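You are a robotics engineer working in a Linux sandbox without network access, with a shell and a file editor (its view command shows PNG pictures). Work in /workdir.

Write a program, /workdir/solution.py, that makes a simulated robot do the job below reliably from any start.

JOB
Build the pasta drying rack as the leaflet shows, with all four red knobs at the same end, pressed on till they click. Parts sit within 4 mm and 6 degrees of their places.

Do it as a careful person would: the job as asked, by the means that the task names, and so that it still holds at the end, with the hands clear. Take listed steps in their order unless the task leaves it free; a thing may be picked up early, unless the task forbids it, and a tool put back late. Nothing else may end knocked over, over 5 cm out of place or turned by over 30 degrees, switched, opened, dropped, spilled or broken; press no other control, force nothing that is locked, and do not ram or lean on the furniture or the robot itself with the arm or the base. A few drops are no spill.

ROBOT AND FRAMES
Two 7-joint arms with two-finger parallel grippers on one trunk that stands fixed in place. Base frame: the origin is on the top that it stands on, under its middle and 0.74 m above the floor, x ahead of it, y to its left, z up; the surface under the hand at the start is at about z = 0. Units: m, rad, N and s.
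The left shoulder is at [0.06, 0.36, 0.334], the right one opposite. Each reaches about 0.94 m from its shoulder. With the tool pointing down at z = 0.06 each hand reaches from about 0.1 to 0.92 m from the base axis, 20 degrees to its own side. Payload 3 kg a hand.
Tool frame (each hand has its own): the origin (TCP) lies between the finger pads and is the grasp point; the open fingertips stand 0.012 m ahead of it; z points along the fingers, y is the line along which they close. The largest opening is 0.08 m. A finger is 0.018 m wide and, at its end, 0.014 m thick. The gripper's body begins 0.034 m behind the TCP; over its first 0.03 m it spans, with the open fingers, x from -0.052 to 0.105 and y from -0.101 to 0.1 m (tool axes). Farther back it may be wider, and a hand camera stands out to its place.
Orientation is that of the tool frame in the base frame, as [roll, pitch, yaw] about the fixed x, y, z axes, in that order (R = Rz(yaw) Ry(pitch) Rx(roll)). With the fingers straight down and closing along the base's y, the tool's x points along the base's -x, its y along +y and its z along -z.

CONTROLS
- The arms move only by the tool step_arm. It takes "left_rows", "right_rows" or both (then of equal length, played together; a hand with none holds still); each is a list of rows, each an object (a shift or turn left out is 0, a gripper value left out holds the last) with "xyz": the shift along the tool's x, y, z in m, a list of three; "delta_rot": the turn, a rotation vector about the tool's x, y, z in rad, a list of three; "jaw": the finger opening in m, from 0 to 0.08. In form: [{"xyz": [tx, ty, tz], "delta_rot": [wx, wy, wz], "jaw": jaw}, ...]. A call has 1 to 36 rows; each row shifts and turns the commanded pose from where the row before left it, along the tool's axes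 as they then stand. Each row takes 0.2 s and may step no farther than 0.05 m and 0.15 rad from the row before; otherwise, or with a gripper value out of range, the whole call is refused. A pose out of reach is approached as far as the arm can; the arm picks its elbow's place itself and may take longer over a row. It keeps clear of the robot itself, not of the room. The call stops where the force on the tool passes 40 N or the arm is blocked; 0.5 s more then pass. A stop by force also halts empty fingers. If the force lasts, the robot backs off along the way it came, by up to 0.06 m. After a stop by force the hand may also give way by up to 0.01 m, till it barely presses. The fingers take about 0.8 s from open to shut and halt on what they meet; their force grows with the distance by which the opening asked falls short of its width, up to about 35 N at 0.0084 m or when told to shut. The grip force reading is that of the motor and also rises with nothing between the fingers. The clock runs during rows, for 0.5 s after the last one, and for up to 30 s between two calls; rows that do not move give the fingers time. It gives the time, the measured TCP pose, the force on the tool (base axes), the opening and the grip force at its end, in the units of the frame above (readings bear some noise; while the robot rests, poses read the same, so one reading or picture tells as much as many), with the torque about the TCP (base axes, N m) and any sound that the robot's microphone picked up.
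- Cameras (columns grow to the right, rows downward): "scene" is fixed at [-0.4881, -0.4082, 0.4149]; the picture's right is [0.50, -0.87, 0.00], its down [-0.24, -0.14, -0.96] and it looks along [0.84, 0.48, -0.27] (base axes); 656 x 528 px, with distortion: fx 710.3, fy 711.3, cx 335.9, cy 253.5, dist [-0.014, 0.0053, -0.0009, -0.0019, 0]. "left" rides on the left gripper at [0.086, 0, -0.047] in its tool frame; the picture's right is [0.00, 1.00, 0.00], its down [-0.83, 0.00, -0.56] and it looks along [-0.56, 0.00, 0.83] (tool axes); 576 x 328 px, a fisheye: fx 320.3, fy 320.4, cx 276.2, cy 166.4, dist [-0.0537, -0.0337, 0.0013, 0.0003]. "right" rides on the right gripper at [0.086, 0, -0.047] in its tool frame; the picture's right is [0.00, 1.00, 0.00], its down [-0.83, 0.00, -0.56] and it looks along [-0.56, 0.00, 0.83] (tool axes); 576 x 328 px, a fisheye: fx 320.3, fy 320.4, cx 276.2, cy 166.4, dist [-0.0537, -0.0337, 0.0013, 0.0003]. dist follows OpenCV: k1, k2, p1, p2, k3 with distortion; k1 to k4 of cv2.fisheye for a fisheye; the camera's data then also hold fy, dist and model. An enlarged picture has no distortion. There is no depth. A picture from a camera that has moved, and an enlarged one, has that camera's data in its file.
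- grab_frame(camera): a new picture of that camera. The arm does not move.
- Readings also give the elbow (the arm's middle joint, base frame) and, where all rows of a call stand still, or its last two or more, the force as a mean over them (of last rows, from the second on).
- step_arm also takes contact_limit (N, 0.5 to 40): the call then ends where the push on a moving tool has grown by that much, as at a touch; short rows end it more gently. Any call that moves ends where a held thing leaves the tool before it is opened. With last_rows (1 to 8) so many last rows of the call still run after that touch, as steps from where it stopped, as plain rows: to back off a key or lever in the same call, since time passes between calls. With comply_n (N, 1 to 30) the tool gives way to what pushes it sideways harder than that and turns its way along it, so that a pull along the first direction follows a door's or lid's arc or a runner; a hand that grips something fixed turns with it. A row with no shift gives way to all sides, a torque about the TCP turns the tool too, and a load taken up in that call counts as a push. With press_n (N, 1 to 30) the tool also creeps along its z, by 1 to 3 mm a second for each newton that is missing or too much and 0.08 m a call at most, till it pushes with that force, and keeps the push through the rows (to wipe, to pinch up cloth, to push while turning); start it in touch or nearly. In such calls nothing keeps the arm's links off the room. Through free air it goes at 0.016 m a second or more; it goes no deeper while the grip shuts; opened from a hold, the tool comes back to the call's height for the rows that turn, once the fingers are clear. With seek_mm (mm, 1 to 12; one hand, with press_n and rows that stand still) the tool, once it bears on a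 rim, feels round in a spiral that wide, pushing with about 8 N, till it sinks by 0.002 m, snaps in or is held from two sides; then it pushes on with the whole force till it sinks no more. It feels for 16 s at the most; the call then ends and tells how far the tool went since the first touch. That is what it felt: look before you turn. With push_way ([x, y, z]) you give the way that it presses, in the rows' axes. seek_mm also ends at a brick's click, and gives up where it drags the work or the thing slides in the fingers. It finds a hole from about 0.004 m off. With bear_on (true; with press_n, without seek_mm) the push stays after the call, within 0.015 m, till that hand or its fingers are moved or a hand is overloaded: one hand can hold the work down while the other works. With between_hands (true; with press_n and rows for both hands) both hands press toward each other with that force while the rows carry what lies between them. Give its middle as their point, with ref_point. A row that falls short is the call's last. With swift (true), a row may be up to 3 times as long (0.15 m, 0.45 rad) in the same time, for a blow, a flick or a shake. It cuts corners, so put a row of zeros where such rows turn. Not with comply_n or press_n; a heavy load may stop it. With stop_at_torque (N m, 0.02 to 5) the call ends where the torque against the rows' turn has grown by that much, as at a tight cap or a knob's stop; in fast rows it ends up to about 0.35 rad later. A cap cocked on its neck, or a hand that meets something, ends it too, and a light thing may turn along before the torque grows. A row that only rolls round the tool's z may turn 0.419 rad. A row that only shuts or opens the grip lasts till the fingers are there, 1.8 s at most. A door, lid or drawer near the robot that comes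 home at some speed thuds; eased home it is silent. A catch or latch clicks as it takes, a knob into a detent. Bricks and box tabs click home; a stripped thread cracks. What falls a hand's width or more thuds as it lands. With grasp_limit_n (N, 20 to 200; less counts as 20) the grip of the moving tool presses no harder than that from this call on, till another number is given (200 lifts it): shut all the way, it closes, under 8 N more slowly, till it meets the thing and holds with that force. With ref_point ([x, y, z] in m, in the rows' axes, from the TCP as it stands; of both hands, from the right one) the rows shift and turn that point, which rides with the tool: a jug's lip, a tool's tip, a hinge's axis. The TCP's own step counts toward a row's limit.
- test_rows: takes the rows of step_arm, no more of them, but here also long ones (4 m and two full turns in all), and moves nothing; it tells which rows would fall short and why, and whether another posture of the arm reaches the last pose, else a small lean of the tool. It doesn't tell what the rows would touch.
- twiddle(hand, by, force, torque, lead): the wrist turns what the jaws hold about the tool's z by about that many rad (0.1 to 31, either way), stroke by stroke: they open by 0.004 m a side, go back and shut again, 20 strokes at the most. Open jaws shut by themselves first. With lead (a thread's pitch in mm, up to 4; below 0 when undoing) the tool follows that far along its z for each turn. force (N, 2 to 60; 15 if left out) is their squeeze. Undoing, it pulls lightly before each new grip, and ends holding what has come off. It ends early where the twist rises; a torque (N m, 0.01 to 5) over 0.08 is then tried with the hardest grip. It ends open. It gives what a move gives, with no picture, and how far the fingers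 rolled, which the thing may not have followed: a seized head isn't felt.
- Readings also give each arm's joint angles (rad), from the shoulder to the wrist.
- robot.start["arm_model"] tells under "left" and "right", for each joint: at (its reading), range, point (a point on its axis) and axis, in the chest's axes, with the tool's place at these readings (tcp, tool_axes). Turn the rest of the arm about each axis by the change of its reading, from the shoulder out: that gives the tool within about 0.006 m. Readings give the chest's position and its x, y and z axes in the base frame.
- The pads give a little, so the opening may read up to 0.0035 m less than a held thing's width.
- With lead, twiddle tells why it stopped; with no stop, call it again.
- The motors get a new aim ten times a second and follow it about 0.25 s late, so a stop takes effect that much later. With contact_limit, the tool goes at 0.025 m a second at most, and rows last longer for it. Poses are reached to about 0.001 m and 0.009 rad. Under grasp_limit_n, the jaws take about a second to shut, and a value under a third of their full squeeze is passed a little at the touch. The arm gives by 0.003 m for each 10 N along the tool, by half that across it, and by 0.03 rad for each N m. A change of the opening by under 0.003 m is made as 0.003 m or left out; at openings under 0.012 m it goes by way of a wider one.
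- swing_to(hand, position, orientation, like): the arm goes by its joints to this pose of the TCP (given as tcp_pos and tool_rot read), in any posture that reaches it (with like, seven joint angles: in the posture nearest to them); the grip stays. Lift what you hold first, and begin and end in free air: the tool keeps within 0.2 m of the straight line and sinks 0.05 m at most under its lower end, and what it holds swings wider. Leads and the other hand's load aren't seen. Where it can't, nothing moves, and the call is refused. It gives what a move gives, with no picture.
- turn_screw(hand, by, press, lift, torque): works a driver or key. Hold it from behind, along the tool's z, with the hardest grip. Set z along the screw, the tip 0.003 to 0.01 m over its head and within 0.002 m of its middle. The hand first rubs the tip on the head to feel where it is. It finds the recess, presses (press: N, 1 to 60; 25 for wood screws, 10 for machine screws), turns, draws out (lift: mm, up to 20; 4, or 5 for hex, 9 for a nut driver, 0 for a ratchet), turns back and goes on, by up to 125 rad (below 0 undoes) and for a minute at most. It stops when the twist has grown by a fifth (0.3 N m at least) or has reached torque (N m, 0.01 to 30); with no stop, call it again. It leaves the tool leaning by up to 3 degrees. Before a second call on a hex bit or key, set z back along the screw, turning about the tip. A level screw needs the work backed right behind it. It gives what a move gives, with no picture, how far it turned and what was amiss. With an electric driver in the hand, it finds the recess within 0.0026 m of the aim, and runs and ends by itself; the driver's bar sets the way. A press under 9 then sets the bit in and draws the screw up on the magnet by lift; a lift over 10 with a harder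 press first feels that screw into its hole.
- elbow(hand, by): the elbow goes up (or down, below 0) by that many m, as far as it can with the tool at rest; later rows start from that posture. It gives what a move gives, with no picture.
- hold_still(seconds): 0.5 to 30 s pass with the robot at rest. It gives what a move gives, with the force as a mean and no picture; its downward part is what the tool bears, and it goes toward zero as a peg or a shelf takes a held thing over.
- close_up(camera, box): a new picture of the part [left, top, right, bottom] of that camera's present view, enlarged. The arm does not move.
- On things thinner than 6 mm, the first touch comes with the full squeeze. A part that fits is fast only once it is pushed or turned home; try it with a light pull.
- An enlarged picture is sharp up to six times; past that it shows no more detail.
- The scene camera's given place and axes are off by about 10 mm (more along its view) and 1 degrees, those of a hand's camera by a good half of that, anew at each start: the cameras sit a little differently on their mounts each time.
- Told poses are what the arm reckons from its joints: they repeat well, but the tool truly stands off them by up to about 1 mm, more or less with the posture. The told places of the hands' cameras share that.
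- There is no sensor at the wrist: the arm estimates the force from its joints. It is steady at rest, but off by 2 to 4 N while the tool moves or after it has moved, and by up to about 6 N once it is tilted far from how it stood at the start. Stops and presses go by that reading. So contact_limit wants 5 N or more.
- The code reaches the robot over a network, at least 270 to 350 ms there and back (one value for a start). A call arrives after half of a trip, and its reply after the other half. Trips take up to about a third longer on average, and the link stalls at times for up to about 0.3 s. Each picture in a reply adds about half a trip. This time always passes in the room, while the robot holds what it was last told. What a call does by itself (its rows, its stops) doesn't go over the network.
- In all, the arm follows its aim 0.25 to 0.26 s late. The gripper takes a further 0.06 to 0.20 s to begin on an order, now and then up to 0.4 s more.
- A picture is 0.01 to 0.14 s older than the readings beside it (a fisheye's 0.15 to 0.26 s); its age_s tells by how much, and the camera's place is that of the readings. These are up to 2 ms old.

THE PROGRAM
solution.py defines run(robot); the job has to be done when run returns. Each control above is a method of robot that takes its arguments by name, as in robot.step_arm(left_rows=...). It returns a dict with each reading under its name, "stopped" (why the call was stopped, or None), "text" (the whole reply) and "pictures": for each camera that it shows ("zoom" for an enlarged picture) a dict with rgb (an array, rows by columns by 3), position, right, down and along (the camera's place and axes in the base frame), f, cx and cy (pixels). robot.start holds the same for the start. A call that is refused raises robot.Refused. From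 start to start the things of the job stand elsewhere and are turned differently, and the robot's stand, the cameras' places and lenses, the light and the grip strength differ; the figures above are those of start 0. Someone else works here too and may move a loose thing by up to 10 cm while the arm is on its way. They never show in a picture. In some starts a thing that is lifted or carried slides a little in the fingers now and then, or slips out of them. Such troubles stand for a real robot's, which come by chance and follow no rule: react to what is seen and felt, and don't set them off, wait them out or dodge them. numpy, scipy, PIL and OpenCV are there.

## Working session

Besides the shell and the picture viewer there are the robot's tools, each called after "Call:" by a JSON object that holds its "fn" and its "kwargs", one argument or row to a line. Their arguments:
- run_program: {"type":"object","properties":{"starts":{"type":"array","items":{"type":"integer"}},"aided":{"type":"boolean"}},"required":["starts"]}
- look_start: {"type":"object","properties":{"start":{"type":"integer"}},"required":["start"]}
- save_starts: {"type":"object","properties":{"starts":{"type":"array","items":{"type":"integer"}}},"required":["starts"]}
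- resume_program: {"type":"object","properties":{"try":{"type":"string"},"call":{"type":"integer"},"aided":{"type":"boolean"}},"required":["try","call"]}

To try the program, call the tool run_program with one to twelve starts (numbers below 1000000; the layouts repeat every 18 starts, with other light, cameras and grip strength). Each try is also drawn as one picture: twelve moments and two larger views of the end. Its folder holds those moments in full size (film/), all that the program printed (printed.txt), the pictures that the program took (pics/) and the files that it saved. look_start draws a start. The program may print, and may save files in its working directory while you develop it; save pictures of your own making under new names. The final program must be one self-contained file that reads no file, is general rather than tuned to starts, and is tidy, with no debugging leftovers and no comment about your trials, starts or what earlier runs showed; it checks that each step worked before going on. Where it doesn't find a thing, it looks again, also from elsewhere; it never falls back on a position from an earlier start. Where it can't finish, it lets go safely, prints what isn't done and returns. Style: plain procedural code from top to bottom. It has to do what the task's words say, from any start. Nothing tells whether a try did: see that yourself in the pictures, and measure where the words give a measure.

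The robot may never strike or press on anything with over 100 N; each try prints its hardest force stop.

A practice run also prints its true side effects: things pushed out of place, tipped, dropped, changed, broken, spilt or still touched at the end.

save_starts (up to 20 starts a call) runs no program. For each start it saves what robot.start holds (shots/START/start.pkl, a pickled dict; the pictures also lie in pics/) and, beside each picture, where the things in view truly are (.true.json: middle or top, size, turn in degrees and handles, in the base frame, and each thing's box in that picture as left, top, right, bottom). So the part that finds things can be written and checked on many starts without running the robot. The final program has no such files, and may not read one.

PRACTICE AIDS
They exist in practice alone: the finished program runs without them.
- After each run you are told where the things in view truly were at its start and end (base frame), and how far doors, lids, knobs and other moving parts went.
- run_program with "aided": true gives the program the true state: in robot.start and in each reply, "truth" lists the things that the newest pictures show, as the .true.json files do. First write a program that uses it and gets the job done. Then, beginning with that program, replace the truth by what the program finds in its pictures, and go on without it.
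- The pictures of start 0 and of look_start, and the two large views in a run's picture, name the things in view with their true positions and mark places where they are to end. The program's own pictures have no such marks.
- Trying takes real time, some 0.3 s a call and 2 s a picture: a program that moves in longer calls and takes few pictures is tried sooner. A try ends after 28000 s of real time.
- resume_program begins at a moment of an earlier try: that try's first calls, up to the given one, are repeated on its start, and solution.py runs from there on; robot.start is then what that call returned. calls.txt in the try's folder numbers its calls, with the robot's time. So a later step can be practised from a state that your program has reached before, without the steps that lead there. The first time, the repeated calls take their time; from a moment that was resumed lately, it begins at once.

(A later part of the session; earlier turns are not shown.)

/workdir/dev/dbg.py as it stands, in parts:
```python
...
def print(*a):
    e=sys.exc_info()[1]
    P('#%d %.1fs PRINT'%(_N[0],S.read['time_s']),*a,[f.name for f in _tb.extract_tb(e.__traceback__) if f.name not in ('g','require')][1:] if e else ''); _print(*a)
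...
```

```bash
cd /workdir && cp solution.py data/solution_053.py && sed -n 1,330p solution.py
```

```text
"""Builds the pasta drying rack in the leaflet's order: base, uprights, tray, rods, knobs.

Parts are found with the hand cameras by fitting models of their edges. The right hand sets
the base, the uprights, the tray and the knobs; the left hand threads the rods. While one hand
fits a part, the other one watches or backs it.

Poses are 4 x 4 matrices in the robot's base frame; angles in arguments are in degrees.
"""
from contextlib import suppress
from copy import copy
from functools import partial
from itertools import chain, islice, product
from types import SimpleNamespace

import cv2
import numpy as np
from numpy.linalg import inv, norm
from scipy.cluster.vq import kmeans
from scipy.ndimage import gaussian_filter1d
from scipy.spatial.distance import cdist
from scipy.spatial.transform import Rotation

HANDS = ('left', 'right')
OTHER = {'left': 'right', 'right': 'left'}
SIDE = {'left': 1, 'right': -1}
OPEN = 0.08

S = SimpleNamespace()  # the robot, its readings and what is known of the table; see begin()


class Setback(Exception):
    """A step did not go as it should."""


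def require(condition, trouble):
    if not condition:
        raise Setback(trouble)


# ---------------------------------------------------------------- geometry

def frame(origin=(0, 0, 0), axes=np.eye(3)):
    pose = np.eye(4)
    pose[:3, :3], pose[:3, 3] = axes, origin
    return pose


def shift(x=0., y=0., z=0.):
    return frame((x, y, z))


def rotation(vector):
    return cv2.Rodrigues(np.array(vector, float))[0]


def turn(axis, degrees):
    return frame(axes=rotation(np.eye(3)['xyz'.index(axis)] * np.radians(degrees)))


def twist(six):
    return frame(six[:3], rotation(six[3:6]))


def gap(a, b):
    """The shift and the rotation vector that lead from pose a to pose b."""
    return np.r_[b[:3, 3] - a[:3, 3], cv2.Rodrigues(b[:3, :3] @ a[:3, :3].T)[0].ravel()]


def apply(pose, points):
    return np.asarray(points, float) @ pose[:3, :3].T + pose[:3, 3]


def unit(vectors):
    return vectors / np.maximum(norm(vectors, axis=-1, keepdims=True), 1e-12)


def yaw_of(pose):
    return np.degrees(np.arctan2(-pose[0, 1], pose[1, 1]))


def level(origin, yaw):
    return frame(origin) @ turn('z', yaw)


def downward(origin, heading, tilt=0., roll=0.):
    """A tool pose with the fingers down and the camera looking toward heading.

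    tilt leans the wrist toward the heading, roll leans it to the right of the heading.
    """
    return level(origin, heading) @ turn('x', roll) @ turn('y', 180 + tilt)


def between(a, b, share):
    way = gap(a, b) * share
    return frame(a[:3, 3] + way[:3], rotation(way[3:]) @ a[:3, :3])


# ---------------------------------------------------------------- models of the parts
# An edge sample is a row: point, tangent, the normals of the two faces that meet there, and
# a radius for the outline of a cylinder. A block is a box given by two opposite corners.

def line(a, b, face=(0, 0, 0), other=(0, 0, 0), radius=0., every=0.003, inset=0.0015):
    a, b = np.array(a, float), np.array(b, float)
    length, way = norm(b - a), unit(b - a)
    along = np.linspace(inset, length - inset, max(3, int(length / every)))
    return np.c_[a + along[:, None] * way, np.tile(np.r_[way, face, other, radius], (len(along), 1))]


def circle(x, radius, facing, y=0., hole=False, count=24):
    angle = np.arange(count) * 2 * np.pi / count
    out = np.c_[0 * angle, np.cos(angle), np.sin(angle)]
    face = np.tile([facing, 0, 0], (count, 1))
    return np.c_[(x, y, 0) + radius * out, np.cross([1, 0, 0], out), face, face if hole else out, 0 * angle]


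def barrel(start, end, radius, every):
    return np.vstack([line((start, 0, 0), (end, 0, 0), radius=r, every=every) for r in (radius, -radius)])


def block_edges(block, every=0.003, inset=0.0015):
    corner, axis, lines = np.array(block, float), np.eye(3), []
    for i, s, t in product(range(3), (0, 1), (0, 1)):
        j, k = (i + 1) % 3, (i + 2) % 3
        foot = axis[j] * corner[s, j] + axis[k] * corner[t, k]
        lines.append(line(foot + axis[i] * corner[0, i], foot + axis[i] * corner[1, i],
                          axis[j] * (2 * s - 1), axis[k] * (2 * t - 1), every=every, inset=inset))
    return np.vstack(lines)


def skin(blocks, every=0.013):
    """Points spread over the faces of blocks."""
    points = []
    for low, high in np.array(blocks):
        ticks = [np.linspace(a, b, 2 + int((b - a) / every)) for a, b in zip(low, high)]
        grid = np.array(list(product(*ticks)))
        points.append(grid[((grid == low) | (grid == high)).any(1)])
    return np.vstack(points)


def model(name, blocks, edges, hides=False, glossy=False, every=0.013):
    """A shape. One that hides is taken to block the view; of a glossy one only the colour is trusted."""
    blocks = np.array(blocks)
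    low, high = blocks.min((0, 1)), blocks.max((0, 1))
    return SimpleNamespace(name=name, blocks=blocks, edges=np.vstack(edges), hides=hides, glossy=glossy,
                           skin=skin(blocks, every), middle=(low + high) / 2, radius=norm(high - low) / 2,
                           core=skin(0.6 * blocks + 0.4 * blocks.mean(1, keepdims=True), every / 2))


# The base's origin is the middle of its top; x runs along it, from the heads to the knobs.
BASE_TOP, SLOT_X, SLOT_DEPTH = 0.032, 0.09, 0.022
SLAB = ((-0.1248, -0.0598, -BASE_TOP), (0.1248, 0.0598, -0.0002))
BASE = model('base', [SLAB], [block_edges(SLAB, 0.004)]
             + [line((x + d, -0.02, -0.0002), (x + d, 0.02, -0.0002))
                for x in (-SLOT_X, SLOT_X) for d in (-0.0068, 0.0068)], hides=True)

# An upright's origin is the middle of its row of holes; x runs through them.
HOLES, POST = (-0.066, -0.022, 0.022, 0.066), 0.15
BAR = ((-0.006, -0.085, -0.018), (0.006, 0.085, 0.018))
LEG = ((-0.006, -0.02, -POST + 0.0003), (0.006, 0.02, -0.018))
T_EDGES = np.vstack([block_edges(BAR), block_edges(LEG)])
UPRIGHT = model('upright', [BAR, LEG],
                [T_EDGES[(abs(T_EDGES[:, 2] + 0.018) > 1e-4) | (abs(T_EDGES[:, 1]) > 0.021)]]
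                + [circle(0.006 * s, 0.0055, s, y, True, 16) for s in (-1, 1) for y in HOLES], hides=True)

# The tray's origin is the middle of its underside.
TRAY_HEIGHT = 0.016
PAN = ((-0.065, -0.025, 0.0005), (0.065, 0.025, TRAY_HEIGHT - 0.0005))
RIM = [(0.0647 * x, 0.0247 * y, 0.0151) for x, y in ((1, 1), (-1, 1), (-1, -1), (1, -1))]
TRAY = model('tray', [PAN], [line(RIM[i - 1], RIM[i], inset=0.007) for i in range(4)], glossy=True)

# A rod's origin is the shoulder under its head; x runs to its tip.
SHAFT, HEAD = 0.206, 0.016
ROD = model('rod', [((0, -0.005, -0.005), (SHAFT, 0.005, 0.005)), ((-HEAD, -0.009, -0.009), (0, 0.009, 0.009))],
            [barrel(0.004, SHAFT - 0.002, 0.005, 0.003), barrel(0.003 - HEAD, 0, 0.0093, 0.001),
             circle(0, 0.0093, 1), circle(-HEAD, 0.0063, -1), circle(SHAFT, 0.003, 1, count=16)])

# A knob's origin is its middle; x runs from its mouth to its closed end.
KNOB_HALF, KNOB_RADIUS = 0.01, 0.011
KNOB = model('knob', [((-KNOB_HALF, -0.01, -0.01), (KNOB_HALF, 0.01, 0.01))],
             [barrel(-KNOB_HALF, 0.007, KNOB_RADIUS, 0.001), circle(-KNOB_HALF, KNOB_RADIUS, -1, count=48),
              circle(KNOB_HALF, 0.008, 1, count=32), circle(-KNOB_HALF, 0.006, -1, hole=True)])

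# The leaflet's origin is the middle of its foot; x runs along the foot and the sheet leans toward y.
LEAFLET = model('leaflet', [((-0.21, 0.015 * i, 0), (0.21, 0.195, 0.0265 * (i + 1))) for i in range(10)],
                [line((x, 0, 0), end, every=0.006) for x in (-0.21, 0.21) for end in ((0, 0, 0), (x, 0.15, 0.265))],
                every=0.06)

# The hand in its tool frame: palm, the boxes on its back and front, and a finger's sharp edges.
BODY = [((-0.021, -0.102, -0.1), (0.021, 0.102, -0.035)), ((-0.052, -0.018, -0.082), (-0.021, 0.018, -0.044)),
        ((0.07, -0.014, -0.082), (0.105, 0.014, -0.047)), ((0.021, -0.006, -0.1), (0.07, 0.006, -0.065)),
        ((-0.04, -0.09, -0.13), (0.04, 0.09, -0.1))]
BODY_SKIN = skin(BODY)
FINGER_LINES = 1e-3 * np.array([
    [(8.96, 9.47, 7.18), (9.23, 9.39, -7.59)], [(9.11, 14.26, 7.51), (9.33, 14.3, -7.98)],
    [(9.42, 16.23, -6.84), (10.56, 24.52, -21.03)], [(7.76, 2.24, 10.9), (8.43, 10.08, 10.5)],
    [(-6.5, 1.38, -6.18), (-6.81, 7.38, -6.2)], [(10.87, 10.79, -22.84), (10.65, 15.15, -22.58)]])


def finger_edges(opening):
    return np.vstack([line(*((ends + (0, opening / 2, 0)) * (1, side, 1)), every=0.0008, inset=0.0012)
                      for ends in FINGER_LINES for side in (-1, 1)])


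def finger_blocks(opening):
    finger = np.array([((-0.009, 0, -0.008), (0.009, 0.0145, 0.011)),
                       ((-0.01, 0.008, -0.016), (0.01, 0.021, -0.008)),
                       ((-0.0105, 0.01, -0.035), (0.0105, 0.026, -0.016))]) + (0, opening / 2, 0)
    return np.vstack([finger, np.sort(finger * (1, -1, 1), axis=1)])


def placed_blocks(items):
    """For (blocks, pose) pairs: each block's transform from the base frame, and its half size."""
    into = [inv(pose @ frame((low + high) / 2)) for blocks, pose in items for low, high in blocks]
    half = [(high - low) / 2 for blocks, pose in items for low, high in blocks]
    return np.reshape(into, (-1, 4, 4)), np.reshape(half, (-1, 1, 3))


def in_blocks(into, points):
    return points @ into[:, :3, :3].transpose(0, 2, 1) + into[:, None, :3, 3]


# ---------------------------------------------------------------- readings

def call(control, **arguments):
    try:
        reply = getattr(S.robot, control)(**arguments)
    except S.robot.Refused as refusal:
        raise Setback(f'{control} was refused ({refusal})') from refusal
    S.read.update(reply)
    S.heard += [row for row in reply['text'].split('\n') if row.startswith('heard')]
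    return reply


def tool(hand):
    return frame(S.read[hand + '_tcp_pos'], Rotation.from_euler('xyz', S.read[hand + '_tool_rot']).as_matrix())


def joints(hand):
    return np.array(S.read[hand + '_joint angles'])


def opening(hand):
    return S.read[hand + '_gripper_width']


def force(hand):
    return np.array(S.read[hand + '_wrist_force'])


def note(shape, pose, fitted=False):
    """Enters a thing in the list of what stands on the table."""
    thing = SimpleNamespace(shape=shape, pose=pose, fitted=fitted)
    S.things.append(thing)
    return thing


def enlist(thing, where):
    """Counts a thing as a fitted part of the rack."""
    thing.fitted, S.rack[thing.shape.name, where] = True, thing


def forget(thing):
    S.things = [other for other in S.things if other is not thing]


def hand_blocks(hand):
    return np.vstack([BODY, finger_blocks(opening(hand))]), tool(hand)


# ---------------------------------------------------------------- reach and clearance

ELBOW_SLACK = 0.012  # plans leave this much of the elbow's range (rad) for later corrections


def forward(hand, angles):
    """The tool's pose, and a point on each joint's axis with that axis, at these joint angles."""
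    arm, pose, points, axes = S.arm[hand], S.chest, [], []
    for axis, point, angle in zip(arm.axes, arm.points, angles - arm.at):
        points.append(apply(pose, point))
        axes.append(pose[:3, :3] @ axis)
        spin = rotation(axis * angle)
        pose = pose @ frame(point - spin @ point, spin)
    return pose @ arm.tool, np.array(points), np.array(axes)


def posture(hand, goal, angles=None):
    """Joint angles with the elbow up that reach the goal with some room to spare, or None."""
    low, high = S.arm[hand].low, S.arm[hand].high
    if angles is None:
        wrist = apply(goal, (0, 0, -0.2)) - S.arm[hand].points[0]
        bearing, heading = np.arctan2(wrist[1], wrist[0]), np.radians(yaw_of(goal))
        middle = (low[6] + high[6]) / 2
        roll = (SIDE[hand] * (heading - bearing) - middle + np.pi) % (2 * np.pi) - np.pi + middle
        angles = np.array([-SIDE[hand] * bearing, -0.3, 0, 2.3, 0, 1.1, roll])
    for step in range(40):
        pose, points, axes = forward(hand, angles)
        error = gap(pose, goal)
        if step > 8 and norm(error) < 2e-4:
            return angles if norm((points[4] - points[0])[:2]) > 0.16 or points[4][2] > 0.5 else None
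        jacobian = np.vstack([np.cross(axes, pose[:3, 3] - points).T, axes.T])
        inverse = jacobian.T @ inv(jacobian @ jacobian.T + 1e-4 * np.eye(6))
        wish = np.maximum(0, low + 0.3 - angles) - np.maximum(0, angles - high + 0.3)
        wish[2] -= 0.3 * angles[2]
        change = inverse @ error + (step < 8) * (wish - inverse @ jacobian @ wish)
        angles = np.clip(angles + change * 0.4 / max(0.4, abs(change).max()), low, high)
    return None


def arm_balls(hand, pose, points, axes):
    """Middles and radii of balls that cover an arm from its foot to the hand's flange."""
    shoulder, elbow, wrist, forearm = points[0], points[3], points[4], -SIDE[hand] * axes[4]
    links = ((shoulder * (1, 1, 0.2), shoulder, 0.08),
             (shoulder - 0.07 * axes[1], shoulder + 0.07 * axes[1], 0.065),
             (shoulder, points[2], 0.07),
             (elbow - 0.055 * axes[3], elbow + 0.055 * axes[3], 0.062),
             (wrist - 0.33 * forearm, wrist, 0.06),
             (wrist - 0.2 * forearm, wrist - 0.08 * SIDE[hand] * axes[5], 0.055),
             (apply(pose, (0, 0, -0.14)), apply(pose, (0, 0, -0.26)), 0.052))
    return np.vstack([np.linspace(a, b, 5) for a, b, _ in links]), np.repeat([link[2] for link in links], 5)


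def surroundings(hand, apart=()):
    """What this hand has to keep off, apart from the things named."""
    other = OTHER[hand]
    items = [(thing.shape.blocks, thing.pose) for thing in S.things if not any(thing is a for a in apart)]
    items.append(hand_blocks(other))
    if S.held[other]:
        items.append((S.held[other].shape.blocks, tool(other) @ S.held[other].pose))
    return placed_blocks(items) + arm_balls(other, *forward(other, joints(other)))
```

Call:
{"fn": "run_program", "kwargs": {
  "starts": [208,209,210,211,212,213,214,215,216,217,218,219],
  "aided": false
}}

```text
start 208: the program ran to its end; ended at 1589 s after 715 calls; force stops 0; side effects: none; picture: runs/053_start208/film.png
truly, at the start (base frame, m): pasta rack base middle [0.136, 0.159, 0.019], turned 180.0 degrees; flour tray middle [0.354, -0.048, 0.018], turned -121.0 degrees; rack upright middle [0.271, -0.214, 0.094], turned -89.0 degrees; drying rod middle [0.194, 0.472, 0.027], turned -175.0 degrees; drying rod middle [0.244, 0.477, 0.027], turned -175.0 degrees; drying rod middle [0.295, 0.481, 0.027], turned -175.0 degrees; drying rod middle [0.344, 0.485, 0.027], turned 5.0 degrees; rod knob middle [0.183, -0.071, 0.021], turned 1.0 degrees; rod knob middle [0.184, -0.131, 0.021], turned 1.0 degrees; rod knob middle [0.243, -0.07, 0.021], turned 1.0 degrees; rod knob middle [0.244, -0.13, 0.021], turned 1.0 degrees; pasta rack leaflet middle [0.553, 0.433, 0.133], turned -90.0 degrees; rod board middle [0.269, 0.479, 0.014], turned -85.0 degrees
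truly, at the end (base frame, m): pasta rack base middle [0.36, 0.179, 0.019], turned -90.0 degrees; flour tray middle [0.361, 0.179, 0.04], turned -90.0 degrees; rack upright middle [0.36, 0.269, 0.094], turned 89.0 degrees; rack upright middle [0.359, 0.089, 0.094], turned 90.0 degrees; drying rod middle [0.426, 0.18, 0.159], turned 180.0 degrees; drying rod middle [0.382, 0.181, 0.159], turned 180.0 degrees; drying rod middle [0.338, 0.18, 0.159], turned 180.0 degrees; drying rod middle [0.293, 0.181, 0.159], turned 180.0 degrees; rod knob middle [0.337, 0.071, 0.159], turned 0.0 degrees; rod knob middle [0.426, 0.071, 0.159], turned 0.0 degrees; rod knob middle [0.293, 0.072, 0.159], turned 0.0 degrees; rod knob middle [0.382, 0.072, 0.159], turned 0.0 degrees; pasta rack leaflet middle [0.553, 0.433, 0.133], turned -90.0 degrees; gingham napkin middle [0.276, -0.468, 0.021], its own corners [[0.241, -0.417, 0.0], [0.187, -0.488, 0.0], [0.387, -0.566, 0.0], [0.347, -0.399, 0.0]], 32% lying open; rod board middle [0.269, 0.479, 0.014], turned -85.0 degrees
The rack is built.

start 209: the program ran to its end; ended at 1528 s after 708 calls; force stops 0; side effects: none; picture: runs/053_start209/film.png
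truly, at the start (base frame, m): pasta rack base middle [0.317, 0.15, 0.019], turned -97.0 degrees; flour tray middle [0.429, -0.099, 0.018], turned -33.0 degrees; rack upright middle [0.318, -0.198, 0.094], turned -89.0 degrees; rack upright middle [0.319, -0.263, 0.094], turned -89.0 degrees; drying rod middle [0.253, 0.446, 0.027], turned -165.0 degrees; drying rod middle [0.302, 0.459, 0.027], turned -165.0 degrees; drying rod middle [0.351, 0.473, 0.027], turned -165.0 degrees; drying rod middle [0.398, 0.486, 0.027], turned 15.0 degrees; rod knob middle [0.231, -0.055, 0.021], turned 1.0 degrees; rod knob middle [0.232, -0.114, 0.021], turned 1.0 degrees; rod knob middle [0.291, -0.054, 0.021], turned 1.0 degrees; rod knob middle [0.292, -0.114, 0.021], turned 1.0 degrees; pasta rack leaflet middle [0.609, 0.427, 0.133], turned -91.0 degrees; rod board middle [0.326, 0.466, 0.014], turned -75.0 degrees
truly, at the end (base frame, m): pasta rack base middle [0.37, 0.15, 0.019], turned -90.0 degrees; flour tray middle [0.371, 0.149, 0.04], turned -90.0 degrees; rack upright middle [0.37, 0.24, 0.094], turned 90.0 degrees; rack upright middle [0.37, 0.061, 0.094], turned 90.0 degrees; drying rod middle [0.436, 0.152, 0.159], turned -180.0 degrees; drying rod middle [0.392, 0.153, 0.159], turned -180.0 degrees; drying rod middle [0.348, 0.152, 0.159], turned -180.0 degrees; drying rod middle [0.304, 0.152, 0.159], turned -179.0 degrees; rod knob middle [0.349, 0.043, 0.159], turned 1.0 degrees; rod knob middle [0.437, 0.043, 0.159], turned 0.0 degrees; rod knob middle [0.305, 0.043, 0.159], turned 1.0 degrees; rod knob middle [0.392, 0.043, 0.159], turned 0.0 degrees; gingham napkin middle [0.326, -0.468, 0.021], its own corners [[0.291, -0.417, 0.0], [0.237, -0.488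, 0.0], [0.437, -0.566, 0.0], [0.397, -0.399, 0.0]], 32% lying open; pasta rack leaflet middle [0.609, 0.427, 0.133], turned -91.0 degrees; rod board middle [0.326, 0.466, 0.014], turned -75.0 degrees
The rack is built.

start 210: the program ran to its end; ended at 1641 s after 771 calls; force stops 0; side effects: none; picture: runs/053_start210/film.png
truly, at the start (base frame, m): pasta rack base middle [0.246, 0.094, 0.019], turned -175.0 degrees; flour tray middle [0.432, -0.103, 0.018], turned -49.0 degrees; rack upright middle [0.329, -0.258, 0.094], turned -86.0 degrees; rack upright middle [0.333, -0.323, 0.094], turned -86.0 degrees; drying rod middle [0.258, 0.348, 0.027], turned -171.0 degrees; drying rod middle [0.308, 0.355, 0.027], turned -171.0 degrees; drying rod middle [0.358, 0.363, 0.027], turned -171.0 degrees; drying rod middle [0.407, 0.37, 0.027], turned 9.0 degrees; rod knob middle [0.233, -0.12, 0.021], turned 4.0 degrees; rod knob middle [0.238, -0.18, 0.021], turned 4.0 degrees; rod knob middle [0.293, -0.115, 0.021], turned 4.0 degrees; rod knob middle [0.297, -0.175, 0.021], turned 4.0 degrees; pasta rack leaflet middle [0.607, 0.304, 0.133], turned -88.0 degrees; rod board middle [0.332, 0.359, 0.014], turned -81.0 degrees
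truly, at the end (base frame, m): pasta rack base middle [0.37, 0.09, 0.019], turned 100.0 degrees; flour tray middle [0.372, 0.089, 0.04], turned 100.0 degrees; rack upright middle [0.354, 0.179, 0.094], turned 100.0 degrees; rack upright middle [0.386, 0.002, 0.094], turned 100.0 degrees; drying rod middle [0.435, 0.104, 0.159], turned -170.0 degrees; drying rod middle [0.392, 0.096, 0.159], turned -169.0 degrees; drying rod middle [0.348, 0.087, 0.159], turned -169.0 degrees; drying rod middle [0.305, 0.08, 0.159], turned -169.0 degrees; rod knob middle [0.411, -0.011, 0.159], turned 10.0 degrees; rod knob middle [0.454, -0.003, 0.159], turned 10.0 degrees; rod knob middle [0.325, -0.028, 0.159], turned 11.0 degrees; rod knob middle [0.368, -0.02, 0.159], turned 11.0 degrees; gingham napkin middle [0.326, -0.518, 0.021], its own corners [[0.291, -0.467, 0.0], [0.237, -0.538, 0.0], [0.436, -0.616, 0.0], [0.397, -0.449, 0.0]], 32% lying open; rod board middle [0.332, 0.359, 0.014], turned -81.0 degrees; pasta rack leaflet middle [0.607, 0.304, 0.133], turned -88.0 degrees
The rack is built.

start 211: the program ran to its end; ended at 1806 s after 808 calls; force stops 0; side effects: none; picture: runs/053_start211/film.png
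truly, at the start (base frame, m): pasta rack base middle [0.241, -0.017, 0.019], turned 144.0 degrees; flour tray middle [0.408, -0.242, 0.018], turned -24.0 degrees; rack upright middle [0.33, -0.349, 0.094], turned -85.0 degrees; rack upright middle [0.335, -0.414, 0.094], turned -85.0 degrees; drying rod middle [0.253, 0.299, 0.027], turned 178.0 degrees; drying rod middle [0.304, 0.297, 0.027], turned 178.0 degrees; drying rod middle [0.355, 0.295, 0.027], turned 178.0 degrees; drying rod middle [0.404, 0.293, 0.027], turned -2.0 degrees; rod knob middle [0.233, -0.212, 0.021], turned 5.0 degrees; rod knob middle [0.238, -0.272, 0.021], turned 5.0 degrees; rod knob middle [0.292, -0.207, 0.021], turned 5.0 degrees; rod knob middle [0.298, -0.266, 0.021], turned 5.0 degrees; pasta rack leaflet middle [0.574, 0.194, 0.133], turned -89.0 degrees; upright board middle [0.326, -0.304, 0.015], turned -85.0 degrees; gingham napkin middle [0.326, -0.618, 0.021], its own corners [[0.291, -0.567, 0.0], [0.237, -0.638, 0.0], [0.436, -0.716, 0.0], [0.397, -0.549, 0.0]], 32% lying open
truly, at the end (base frame, m): pasta rack base middle [0.372, 0.004, 0.019], turned 90.0 degrees; flour tray middle [0.373, 0.004, 0.04], turned -90.0 degrees; rack upright middle [0.371, -0.086, 0.094], turned 90.0 degrees; rack upright middle [0.372, 0.095, 0.094], turned 90.0 degrees; drying rod middle [0.438, 0.005, 0.159], turned 180.0 degrees; drying rod middle [0.393, 0.006, 0.159], turned 179.0 degrees; drying rod middle [0.349, 0.006, 0.159], turned 180.0 degrees; drying rod middle [0.305, 0.006, 0.159], turned 180.0 degrees; rod knob middle [0.392, -0.103, 0.159], turned -1.0 degrees; rod knob middle [0.437, -0.104, 0.159], turned 0.0 degrees; rod knob middle [0.304, -0.103, 0.159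], turned 0.0 degrees; rod knob middle [0.349, -0.103, 0.159], turned 0.0 degrees; gingham napkin middle [0.326, -0.618, 0.021], its own corners [[0.291, -0.567, 0.0], [0.237, -0.638, 0.0], [0.436, -0.716, 0.0], [0.397, -0.549, 0.0]], 32% lying open; upright board middle [0.327, -0.304, 0.015], turned -85.0 degrees; rod board middle [0.329, 0.296, 0.014], turned -92.0 degrees; pasta rack leaflet middle [0.574, 0.194, 0.133], turned -89.0 degrees
The rack is built.

start 212: the program ran to its end; ended at 1423 s after 665 calls; force stops 0; side effects: none; picture: runs/053_start212/film.png
truly, at the start (base frame, m): pasta rack base middle [0.256, 0.154, 0.019], turned 14.0 degrees; flour tray middle [0.43, -0.068, 0.018], turned -90.0 degrees; rack upright middle [0.422, -0.2, 0.094], turned -72.0 degrees; rack upright middle [0.442, -0.262, 0.094], turned -72.0 degrees; drying rod middle [0.239, 0.398, 0.027], turned -170.0 degrees; drying rod middle [0.289, 0.406, 0.027], turned -170.0 degrees; drying rod middle [0.339, 0.415, 0.027], turned -170.0 degrees; drying rod middle [0.387, 0.423, 0.027], turned 10.0 degrees; rod knob middle [0.297, -0.088, 0.021], turned 18.0 degrees; rod knob middle [0.315, -0.145, 0.021], turned 18.0 degrees; rod knob middle [0.354, -0.07, 0.021], turned 18.0 degrees; rod knob middle [0.372, -0.127, 0.021], turned 18.0 degrees; pasta rack leaflet middle [0.585, 0.349, 0.133], turned -91.0 degrees; upright board middle [0.408, -0.157, 0.015], turned -72.0 degrees; rod board middle [0.313, 0.411, 0.014], turned -80.0 degrees
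truly, at the end (base frame, m): pasta rack base middle [0.369, 0.134, 0.019], turned 90.0 degrees; flour tray middle [0.37, 0.134, 0.04], turned -90.0 degrees; rack upright middle [0.37, 0.224, 0.094], turned 90.0 degrees; rack upright middle [0.369, 0.044, 0.094], turned 90.0 degrees; drying rod middle [0.435, 0.135, 0.159], turned 180.0 degrees; drying rod middle [0.391, 0.135, 0.159], turned 180.0 degrees; drying rod middle [0.347, 0.136, 0.159], turned 180.0 degrees; drying rod middle [0.304, 0.136, 0.159], turned 180.0 degrees; rod knob middle [0.391, 0.026, 0.159], turned 0.0 degrees; rod knob middle [0.435, 0.026, 0.159], turned 0.0 degrees; rod knob middle [0.303, 0.027, 0.159], turned 0.0 degrees; rod knob middle [0.346, 0.026, 0.159], turned 0.0 degrees; gingham napkin middle [0.326, -0.468, 0.021], its own corners [[0.291, -0.417, 0.0], [0.237, -0.488, 0.0], [0.437, -0.566, 0.0], [0.397, -0.399, 0.0]], 32% lying open; pasta rack leaflet middle [0.585, 0.349, 0.133], turned -91.0 degrees; rod board middle [0.314, 0.411, 0.014], turned -80.0 degrees
The rack is built.

start 213: the program ran to its end; ended at 1639 s after 751 calls; force stops 0; side effects: none; picture: runs/053_start213/film.png
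truly, at the start (base frame, m): pasta rack base middle [0.339, -0.02, 0.019], turned 0.0 degrees; flour tray middle [0.432, -0.208, 0.018], turned -73.0 degrees; rack upright middle [0.326, -0.301, 0.094], turned -100.0 degrees; rack upright middle [0.315, -0.365, 0.094], turned -100.0 degrees; drying rod middle [0.257, 0.364, 0.027], turned -164.0 degrees; drying rod middle [0.306, 0.378, 0.027], turned -164.0 degrees; drying rod middle [0.355, 0.392, 0.027], turned -164.0 degrees; drying rod middle [0.402, 0.406, 0.027], turned 16.0 degrees; rod knob middle [0.266, -0.144, 0.021], turned -10.0 degrees; rod knob middle [0.256, -0.203, 0.021], turned -10.0 degrees; rod knob middle [0.326, -0.154, 0.021], turned -10.0 degrees; rod knob middle [0.316, -0.213, 0.021], turned -10.0 degrees; pasta rack leaflet middle [0.597, 0.302, 0.133], turned -93.0 degrees; upright board middle [0.334, -0.256, 0.015], turned -100.0 degrees; gingham napkin middle [0.326, -0.568, 0.021], its own corners [[0.291, -0.517, 0.0], [0.237, -0.588, 0.0], [0.437, -0.666, 0.0], [0.397, -0.499, 0.0]], 32% lying open
truly, at the end (base frame, m): pasta rack base middle [0.372, 0.059, 0.019], turned 89.0 degrees; flour tray middle [0.373, 0.061, 0.04], turned -91.0 degrees; rack upright middle [0.373, 0.15, 0.094], turned -91.0 degrees; rack upright middle [0.371, -0.031, 0.094], turned -91.0 degrees; drying rod middle [0.439, 0.06, 0.159], turned 179.0 degrees; drying rod middle [0.394, 0.061, 0.159], turned 180.0 degrees; drying rod middle [0.35, 0.061, 0.159], turned 180.0 degrees; drying rod middle [0.306, 0.062, 0.159], turned 180.0 degrees; rod knob middle [0.35, -0.048, 0.159], turned 0.0 degrees; rod knob middle [0.438, -0.049, 0.159], turned 179.0 degrees; rod knob middle [0.306, -0.047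, 0.159], turned 0.0 degrees; rod knob middle [0.394, -0.048, 0.159], turned 180.0 degrees; gingham napkin middle [0.326, -0.568, 0.021], its own corners [[0.291, -0.517, 0.0], [0.237, -0.588, 0.0], [0.437, -0.666, 0.0], [0.397, -0.499, 0.0]], 32% lying open; rod board middle [0.331, 0.385, 0.014], turned -74.0 degrees; pasta rack leaflet middle [0.597, 0.302, 0.133], turned -93.0 degrees; upright board middle [0.334, -0.256, 0.015], turned -100.0 degrees
The rack is built.

start 214: the program ran to its end; ended at 1833 s after 791 calls; force stops 0; side effects: none; picture: runs/053_start214/film.png
truly, at the start (base frame, m): pasta rack base middle [0.228, -0.006, 0.019], turned -1.0 degrees; flour tray middle [0.446, -0.198, 0.018], turned -15.0 degrees; rack upright middle [0.387, -0.362, 0.094], turned -84.0 degrees; rack upright middle [0.394, -0.426, 0.094], turned -84.0 degrees; drying rod middle [0.251, 0.367, 0.027], turned 153.0 degrees; drying rod middle [0.296, 0.345, 0.027], turned 153.0 degrees; drying rod middle [0.341, 0.322, 0.027], turned 153.0 degrees; drying rod middle [0.385, 0.299, 0.027], turned -27.0 degrees; rod knob middle [0.288, -0.227, 0.021], turned 6.0 degrees; rod knob middle [0.294, -0.286, 0.021], turned 6.0 degrees; rod knob middle [0.347, -0.22, 0.021], turned 6.0 degrees; rod knob middle [0.354, -0.28, 0.021], turned 6.0 degrees; pasta rack leaflet middle [0.602, 0.263, 0.133], turned -92.0 degrees; upright board middle [0.383, -0.317, 0.015], turned -84.0 degrees
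truly, at the end (base frame, m): pasta rack base middle [0.371, 0.004, 0.019], turned -90.0 degrees; flour tray middle [0.372, 0.003, 0.04], turned 90.0 degrees; rack upright middle [0.371, -0.086, 0.094], turned 90.0 degrees; rack upright middle [0.371, 0.095, 0.094], turned 90.0 degrees; drying rod middle [0.437, 0.006, 0.159], turned 180.0 degrees; drying rod middle [0.392, 0.006, 0.159], turned -180.0 degrees; drying rod middle [0.349, 0.006, 0.159], turned 180.0 degrees; drying rod middle [0.305, 0.006, 0.159], turned 180.0 degrees; rod knob middle [0.393, -0.103, 0.159], turned 180.0 degrees; rod knob middle [0.437, -0.103, 0.159], turned 0.0 degrees; rod knob middle [0.304, -0.103, 0.159], turned 0.0 degrees; rod knob middle [0.349, -0.103, 0.159], turned 180.0 degrees; gingham napkin middle [0.326, -0.618, 0.021], its own corners [[0.291, -0.567, 0.0], [0.237, -0.638, 0.0], [0.437, -0.716, 0.0], [0.397, -0.549, 0.0]], 32% lying open; upright board middle [0.383, -0.317, 0.015], turned -84.0 degrees; rod board middle [0.319, 0.333, 0.014], turned -117.0 degrees; pasta rack leaflet middle [0.602, 0.263, 0.133], turned -92.0 degrees
Setback: the knob slipped out of the fingers.
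The rack is built.

start 215: the program ran to its end; ended at 1854 s after 800 calls; force stops 0; side effects: none; picture: runs/053_start215/film.png
truly, at the start (base frame, m): pasta rack base middle [0.215, 0.112, 0.019], turned 165.0 degrees; flour tray middle [0.411, -0.115, 0.018], turned -107.0 degrees; rack upright middle [0.302, -0.258, 0.094], turned -94.0 degrees; rack upright middle [0.297, -0.323, 0.094], turned -94.0 degrees; drying rod middle [0.221, 0.39, 0.027], turned -179.0 degrees; drying rod middle [0.272, 0.391, 0.027], turned -179.0 degrees; drying rod middle [0.322, 0.392, 0.027], turned -179.0 degrees; drying rod middle [0.372, 0.393, 0.027], turned 1.0 degrees; rod knob middle [0.226, -0.108, 0.021], turned -4.0 degrees; rod knob middle [0.222, -0.168, 0.021], turned -4.0 degrees; rod knob middle [0.286, -0.112, 0.021], turned -4.0 degrees; rod knob middle [0.282, -0.171, 0.021], turned -4.0 degrees; pasta rack leaflet middle [0.544, 0.343, 0.133], turned -95.0 degrees; upright board middle [0.304, -0.213, 0.015], turned -94.0 degrees
truly, at the end (base frame, m): pasta rack base middle [0.35, 0.1, 0.019], turned 90.0 degrees; flour tray middle [0.351, 0.101, 0.04], turned -90.0 degrees; rack upright middle [0.349, 0.191, 0.094], turned -90.0 degrees; rack upright middle [0.349, 0.011, 0.094], turned -90.0 degrees; drying rod middle [0.416, 0.103, 0.159], turned 180.0 degrees; drying rod middle [0.371, 0.103, 0.159], turned -180.0 degrees; drying rod middle [0.327, 0.103, 0.159], turned 180.0 degrees; drying rod middle [0.283, 0.103, 0.159], turned -180.0 degrees; rod knob middle [0.327, -0.006, 0.159], turned 0.0 degrees; rod knob middle [0.416, -0.006, 0.159], turned 0.0 degrees; rod knob middle [0.283, -0.007, 0.159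], turned 0.0 degrees; rod knob middle [0.371, -0.006, 0.159], turned 0.0 degrees; pasta rack leaflet middle [0.544, 0.343, 0.133], turned -95.0 degrees; gingham napkin middle [0.326, -0.518, 0.021], its own corners [[0.291, -0.467, 0.0], [0.237, -0.538, 0.0], [0.437, -0.616, 0.0], [0.397, -0.449, 0.0]], 32% lying open; rod board middle [0.297, 0.391, 0.014], turned -89.0 degrees
Setback: the knob has been moved.
The rack is built.

start 216: the program ran to its end; ended at 1580 s after 729 calls; force stops 0; side effects: none; picture: runs/053_start216/film.png
truly, at the start (base frame, m): pasta rack base middle [0.238, 0.144, 0.019], turned 61.0 degrees; flour tray middle [0.372, -0.082, 0.018], turned 171.0 degrees; rack upright middle [0.278, -0.21, 0.094], turned -90.0 degrees; rack upright middle [0.278, -0.275, 0.094], turned -90.0 degrees; drying rod middle [0.196, 0.512, 0.027], turned -178.0 degrees; drying rod middle [0.246, 0.514, 0.027], turned -178.0 degrees; drying rod middle [0.297, 0.515, 0.027], turned -178.0 degrees; drying rod middle [0.346, 0.517, 0.027], turned 2.0 degrees; rod knob middle [0.193, -0.065, 0.021], turned 0.0 degrees; rod knob middle [0.193, -0.125, 0.021], turned 0.0 degrees; rod knob middle [0.253, -0.065, 0.021], turned 0.0 degrees; rod knob middle [0.253, -0.125, 0.021], turned 0.0 degrees; pasta rack leaflet middle [0.547, 0.341, 0.133], turned -95.0 degrees; rod board middle [0.271, 0.514, 0.014], turned -88.0 degrees; upright board middle [0.278, -0.165, 0.015], turned -90.0 degrees
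truly, at the end (base frame, m): pasta rack base middle [0.351, 0.129, 0.019], turned 90.0 degrees; flour tray middle [0.352, 0.129, 0.04], turned 90.0 degrees; rack upright middle [0.35, 0.219, 0.094], turned 90.0 degrees; rack upright middle [0.352, 0.038, 0.094], turned 91.0 degrees; drying rod middle [0.417, 0.131, 0.159], turned -179.0 degrees; drying rod middle [0.373, 0.131, 0.159], turned -179.0 degrees; drying rod middle [0.328, 0.131, 0.159], turned -179.0 degrees; drying rod middle [0.284, 0.13, 0.159], turned -179.0 degrees; rod knob middle [0.33, 0.021, 0.159], turned 1.0 degrees; rod knob middle [0.418, 0.022, 0.159], turned 1.0 degrees; rod knob middle [0.285, 0.021, 0.159], turned 1.0 degrees; rod knob middle [0.375, 0.022, 0.159], turned 1.0 degrees; pasta rack leaflet middle [0.547, 0.341, 0.133], turned -95.0 degrees; gingham napkin middle [0.276, -0.468, 0.021], its own corners [[0.241, -0.417, 0.0], [0.187, -0.488, 0.0], [0.387, -0.566, 0.0], [0.347, -0.399, 0.0]], 32% lying open; rod board middle [0.271, 0.514, 0.014], turned -88.0 degrees
The rack is built.

start 217: the program ran to its end; ended at 1478 s after 694 calls; force stops 0; side effects: none; picture: runs/053_start217/film.png
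truly, at the start (base frame, m): pasta rack base middle [0.352, 0.095, 0.019], turned -175.0 degrees; flour tray middle [0.425, -0.042, 0.018], turned 167.0 degrees; rack upright middle [0.388, -0.209, 0.094], turned -74.0 degrees; rack upright middle [0.407, -0.272, 0.094], turned -74.0 degrees; drying rod middle [0.237, 0.499, 0.027], turned 157.0 degrees; drying rod middle [0.284, 0.479, 0.027], turned 157.0 degrees; drying rod middle [0.331, 0.46, 0.027], turned 157.0 degrees; drying rod middle [0.376, 0.44, 0.027], turned -23.0 degrees; rod knob middle [0.266, -0.094, 0.021], turned 16.0 degrees; rod knob middle [0.283, -0.152, 0.021], turned 16.0 degrees; rod knob middle [0.323, -0.077, 0.021], turned 16.0 degrees; rod knob middle [0.34, -0.135, 0.021], turned 16.0 degrees; pasta rack leaflet middle [0.596, 0.356, 0.133], turned -90.0 degrees; upright board middle [0.376, -0.166, 0.015], turned -74.0 degrees; rod board middle [0.307, 0.47, 0.014], turned -113.0 degrees
truly, at the end (base frame, m): pasta rack base middle [0.37, 0.151, 0.019], turned -90.0 degrees; flour tray middle [0.372, 0.15, 0.04], turned -90.0 degrees; rack upright middle [0.37, 0.241, 0.094], turned 90.0 degrees; rack upright middle [0.371, 0.062, 0.094], turned 91.0 degrees; drying rod middle [0.436, 0.153, 0.159], turned -180.0 degrees; drying rod middle [0.393, 0.153, 0.159], turned -179.0 degrees; drying rod middle [0.348, 0.152, 0.159], turned 180.0 degrees; drying rod middle [0.304, 0.154, 0.159], turned -180.0 degrees; rod knob middle [0.394, 0.044, 0.159], turned 1.0 degrees; rod knob middle [0.437, 0.044, 0.159], turned 0.0 degrees; rod knob middle [0.304, 0.045, 0.159], turned 0.0 degrees; rod knob middle [0.348, 0.043, 0.159], turned 0.0 degrees; gingham napkin middle [0.326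, -0.468, 0.021], its own corners [[0.291, -0.417, 0.0], [0.237, -0.488, 0.0], [0.437, -0.566, 0.0], [0.397, -0.399, 0.0]], 32% lying open; pasta rack leaflet middle [0.596, 0.356, 0.133], turned -90.0 degrees; rod board middle [0.306, 0.47, 0.014], turned -113.0 degrees
The rack is built.

start 218: the program ran to its end; ended at 1969 s after 862 calls; force stops 0; side effects: none; picture: runs/053_start218/film.png
truly, at the start (base frame, m): pasta rack base middle [0.237, -0.005, 0.019], turned 51.0 degrees; flour tray middle [0.393, -0.261, 0.018], turned -94.0 degrees; rack upright middle [0.315, -0.362, 0.094], turned -94.0 degrees; rack upright middle [0.31, -0.427, 0.094], turned -94.0 degrees; drying rod middle [0.242, 0.364, 0.027], turned 168.0 degrees; drying rod middle [0.291, 0.354, 0.027], turned 168.0 degrees; drying rod middle [0.34, 0.343, 0.027], turned 168.0 degrees; drying rod middle [0.389, 0.332, 0.027], turned -12.0 degrees; rod knob middle [0.242, -0.211, 0.021], turned -5.0 degrees; rod knob middle [0.237, -0.271, 0.021], turned -5.0 degrees; rod knob middle [0.301, -0.216, 0.021], turned -5.0 degrees; rod knob middle [0.297, -0.276, 0.021], turned -5.0 degrees; pasta rack leaflet middle [0.582, 0.263, 0.133], turned -88.0 degrees; upright board middle [0.319, -0.318, 0.015], turned -94.0 degrees; gingham napkin middle [0.326, -0.618, 0.021], its own corners [[0.291, -0.567, 0.0], [0.237, -0.638, 0.0], [0.437, -0.716, 0.0], [0.397, -0.549, 0.0]], 32% lying open
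truly, at the end (base frame, m): pasta rack base middle [0.369, 0.037, 0.019], turned 90.0 degrees; flour tray middle [0.371, 0.037, 0.04], turned -90.0 degrees; rack upright middle [0.37, -0.053, 0.094], turned -90.0 degrees; rack upright middle [0.369, 0.126, 0.094], turned -90.0 degrees; drying rod middle [0.435, 0.037, 0.159], turned -180.0 degrees; drying rod middle [0.392, 0.038, 0.159], turned 180.0 degrees; drying rod middle [0.347, 0.037, 0.159], turned -180.0 degrees; drying rod middle [0.304, 0.038, 0.159], turned -180.0 degrees; rod knob middle [0.392, -0.072, 0.159], turned 0.0 degrees; rod knob middle [0.436, -0.072, 0.159], turned 1.0 degrees; rod knob middle [0.304, -0.071, 0.159], turned -180.0 degrees; rod knob middle [0.348, -0.072, 0.159], turned 0.0 degrees; gingham napkin middle [0.326, -0.618, 0.021], its own corners [[0.291, -0.567, 0.0], [0.237, -0.638, 0.0], [0.437, -0.716, 0.0], [0.397, -0.549, 0.0]], 32% lying open; rod board middle [0.315, 0.348, 0.014], turned -102.0 degrees; upright board middle [0.318, -0.318, 0.015], turned -94.0 degrees; pasta rack leaflet middle [0.582, 0.263, 0.133], turned -88.0 degrees
Setback: the tray has been moved.
Setback: the tray slipped out of the fingers.
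The rack is built.

start 219: the program ran to its end; ended at 1797 s after 822 calls; force stops 0; side effects: none; picture: runs/053_start219/film.png
truly, at the start (base frame, m): pasta rack base middle [0.229, -0.007, 0.019], turned -105.0 degrees; flour tray middle [0.403, -0.28, 0.018], turned 160.0 degrees; rack upright middle [0.304, -0.363, 0.094], turned -89.0 degrees; rack upright middle [0.305, -0.428, 0.094], turned -89.0 degrees; drying rod middle [0.257, 0.328, 0.027], turned -173.0 degrees; drying rod middle [0.307, 0.334, 0.027], turned -173.0 degrees; drying rod middle [0.357, 0.341, 0.027], turned -173.0 degrees; drying rod middle [0.406, 0.347, 0.027], turned 7.0 degrees; rod knob middle [0.216, -0.22, 0.021], turned 1.0 degrees; rod knob middle [0.217, -0.28, 0.021], turned 1.0 degrees; rod knob middle [0.276, -0.218, 0.021], turned 1.0 degrees; rod knob middle [0.277, -0.278, 0.021], turned 1.0 degrees; pasta rack leaflet middle [0.606, 0.233, 0.133], turned -89.0 degrees; upright board middle [0.303, -0.318, 0.015], turned -89.0 degrees
truly, at the end (base frame, m): pasta rack base middle [0.37, 0.035, 0.019], turned -90.0 degrees; flour tray middle [0.371, 0.035, 0.04], turned 90.0 degrees; rack upright middle [0.37, -0.054, 0.094], turned 90.0 degrees; rack upright middle [0.37, 0.125, 0.094], turned 90.0 degrees; drying rod middle [0.437, 0.035, 0.159], turned 0.0 degrees; drying rod middle [0.392, 0.035, 0.159], turned -180.0 degrees; drying rod middle [0.348, 0.036, 0.159], turned -180.0 degrees; drying rod middle [0.304, 0.036, 0.159], turned -180.0 degrees; rod knob middle [0.392, -0.074, 0.159], turned 0.0 degrees; rod knob middle [0.437, -0.074, 0.159], turned -180.0 degrees; rod knob middle [0.305, -0.073, 0.159], turned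 0.0 degrees; rod knob middle [0.349, -0.073, 0.159], turned 0.0 degrees; gingham napkin middle [0.326, -0.618, 0.021], its own corners [[0.291, -0.567, 0.0], [0.237, -0.638, 0.0], [0.437, -0.716, 0.0], [0.397, -0.549, 0.0]], 32% lying open; rod board middle [0.331, 0.338, 0.014], turned -83.0 degrees; upright board middle [0.303, -0.318, 0.015], turned -89.0 degrees; pasta rack leaflet middle [0.606, 0.233, 0.133], turned -89.0 degrees
Setback: the base did not follow the hand.
The rack is built.
```

```bash
cd /workdir && cmp solution.py data/solution_053.py && ls runs/053_start208 runs/053_start208/film && cat > tmp/check53.py <<'EOF'
import numpy as np
# start: base(x,y,yaw), tray(x,y), uprights, rods, knobs  (true end positions as reported)
D={
208:((.36,.179,-90),(.361,.179),[(.36,.269),(.359,.089)],[(.426,.18),(.382,.181),(.338,.18),(.293,.181)],[(.337,.071),(.426,.071),(.293,.072),(.382,.072)]),
209:((.37,.15,-90),(.371,.149),[(.37,.24),(.37,.061)],[(.436,.152),(.392,.153),(.348,.152),(.304,.152)],[(.349,.043),(.437,.043),(.305,.043),(.392,.043)]),
210:((.37,.09,100),(.372,.089),[(.354,.179),(.386,.002)],[(.435,.104),(.392,.096),(.348,.087),(.305,.08)],[(.411,-.011),(.454,-.003),(.325,-.028),(.368,-.02)]),
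211:((.372,.004,90),(.373,.004),[(.371,-.086),(.372,.095)],[(.438,.005),(.393,.006),(.349,.006),(.305,.006)],[(.392,-.103),(.437,-.104),(.304,-.103),(.349,-.103)]),
212:((.369,.134,90),(.37,.134),[(.37,.224),(.369,.044)],[(.435,.135),(.391,.135),(.347,.136),(.304,.136)],[(.391,.026),(.435,.026),(.303,.027),(.346,.026)]),
213:((.372,.059,89),(.373,.061),[(.373,.15),(.371,-.031)],[(.439,.06),(.394,.061),(.35,.061),(.306,.062)],[(.35,-.048),(.438,-.049),(.306,-.047),(.394,-.048)]),
214:((.371,.004,-90),(.372,.003),[(.371,-.086),(.371,.095)],[(.437,.006),(.392,.006),(.349,.006),(.305,.006)],[(.393,-.103),(.437,-.103),(.304,-.103),(.349,-.103)]),
215:((.35,.1,90),(.351,.101),[(.349,.191),(.349,.011)],[(.416,.103),(.371,.103),(.327,.103),(.283,.103)],[(.327,-.006),(.416,-.006),(.283,-.007),(.371,-.006)]),
216:((.351,.129,90),(.352,.129),[(.35,.219),(.352,.038)],[(.417,.131),(.373,.131),(.328,.131),(.284,.13)],[(.33,.021),(.418,.022),(.285,.021),(.375,.022)]),
217:((.37,.151,-90),(.372,.15),[(.37,.241),(.371,.062)],[(.436,.153),(.393,.153),(.348,.152),(.304,.154)],[(.394,.044),(.437,.044),(.304,.045),(.348,.043)]),
218:((.369,.037,90),(.371,.037),[(.37,-.053),(.369,.126)],[(.435,.037),(.392,.038),(.347,.037),(.304,.038)],[(.392,-.072),(.436,-.072),(.304,-.071),(.348,-.072)]),
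219:((.37,.035,-90),(.371,.035),[(.37,-.054),(.37,.125)],[(.437,.035),(.392,.035),(.348,.036),(.304,.036)],[(.392,-.074),(.437,-.074),(.305,-.073),(.349,-.073)]),
}
for s,(b,t,u,r,k) in D.items():
    a=np.radians(b[2]%180); R=np.array([[np.cos(a),np.sin(a)],[np.sin(a),-np.cos(a)]])
    f=lambda p:(np.atleast_2d(p)-b[:2])@R.T*1e3
    r_,k_=f(r),f(k); r_=r_[np.argsort(r_[:,1])]; k_=k_[np.argsort(k_[:,1])]
    print(s,'tray',f(t).round(1)[0],'upr',f(u).round(0).tolist(),'rod along',r_[:,0].round(0),'across err',(r_[:,1]-[-66,-22,22,66]).round(0),'knob-rod',(r_[:,0]-k_[:,0]).round(0))
EOF
python3 tmp/check53.py; for s in $(seq 208 219); do echo -n "$s clicks: "; grep -ci "click" runs/053_start$s/calls.txt; done; head -5 runs/053_start208/calls.txt
```

```text
runs/053_start208:
calls.txt
film
film.png
pics
printed.txt
solution.py

runs/053_start208/film:
00_0s.png
01_40s.png
02_123s.png
03_184s.png
04_264s.png
05_372s.png
06_576s.png
07_793s.png
08_977s.png
09_1144s.png
10_1411s.png
11_1589s.png
208 tray [0. 1.] upr [[90.0, -0.0], [-90.0, -1.0]] rod along [2. 1. 2. 1.] across err [-1.  0.  0.  0.] knob-rod [109. 109. 109. 109.]
209 tray [-1.  1.] upr [[90.0, -0.0], [-89.0, 0.0]] rod along [2. 2. 3. 2.] across err [ 0. -0.  0.  0.] knob-rod [109. 109. 110. 109.]
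210 tray [-1.3  1.8] upr [[90.0, -0.0], [-89.0, 0.0]] rod along [1. 1. 2. 3.] across err [ 0. -0.  1.  0.] knob-rod [110. 109. 109. 109.]
211 tray [0. 1.] upr [[-90.0, -1.0], [91.0, -0.0]] rod along [2. 2. 2. 1.] across err [-1. -1. -1.  0.] knob-rod [109. 109. 109. 109.]
212 tray [0. 1.] upr [[90.0, 1.0], [-90.0, 0.0]] rod along [2. 2. 1. 1.] across err [ 1. -0.  0.  0.] knob-rod [109. 110. 109. 109.]
213 tray [2. 1.] upr [[91.0, -1.0], [-90.0, 1.0]] rod along [2. 2. 2. 2.] across err [-0. -0. -0.  1.] knob-rod [109. 109. 109. 109.]
214 tray [-1.  1.] upr [[-90.0, 0.0], [91.0, -0.0]] rod along [2. 2. 2. 2.] across err [ 0. -0. -1.  0.] knob-rod [109. 109. 109. 109.]
215 tray [1. 1.] upr [[91.0, -1.0], [-89.0, -1.0]] rod along [3. 3. 3. 3.] across err [-1. -1. -1.  0.] knob-rod [110. 109. 109. 109.]
216 tray [0. 1.] upr [[90.0, -1.0], [-91.0, 1.0]] rod along [1. 2. 2. 2.] across err [-1. -1.  0.  0.] knob-rod [109. 110. 109. 109.]
217 tray [-1.  2.] upr [[90.0, -0.0], [-89.0, 1.0]] rod along [3. 1. 2. 2.] across err [ 0. -0.  1.  0.] knob-rod [109. 109. 109. 109.]
218 tray [0. 2.] upr [[-90.0, 1.0], [89.0, -0.0]] rod along [ 1. -0.  1.  0.] across err [ 1. -0.  1.  0.] knob-rod [109. 109. 110. 109.]
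219 tray [0. 1.] upr [[-89.0, 0.0], [90.0, -0.0]] rod along [1. 1. 0. 0.] across err [ 0. -0.  0.  1.] knob-rod [109. 109. 109. 109.]
208 clicks: 0
209 clicks: 0
210 clicks: 0
211 clicks: 0
212 clicks: 0
213 clicks: 0
214 clicks: 0
215 clicks: 0
216 clicks: 0
217 clicks: 0
218 clicks: 0
219 clicks: 0
1 1.3 s step_arm
2 2.8 s step_arm
3 4.3 s swing_to
4 7.5 s swing_to
5 9.5 s swing_to
```

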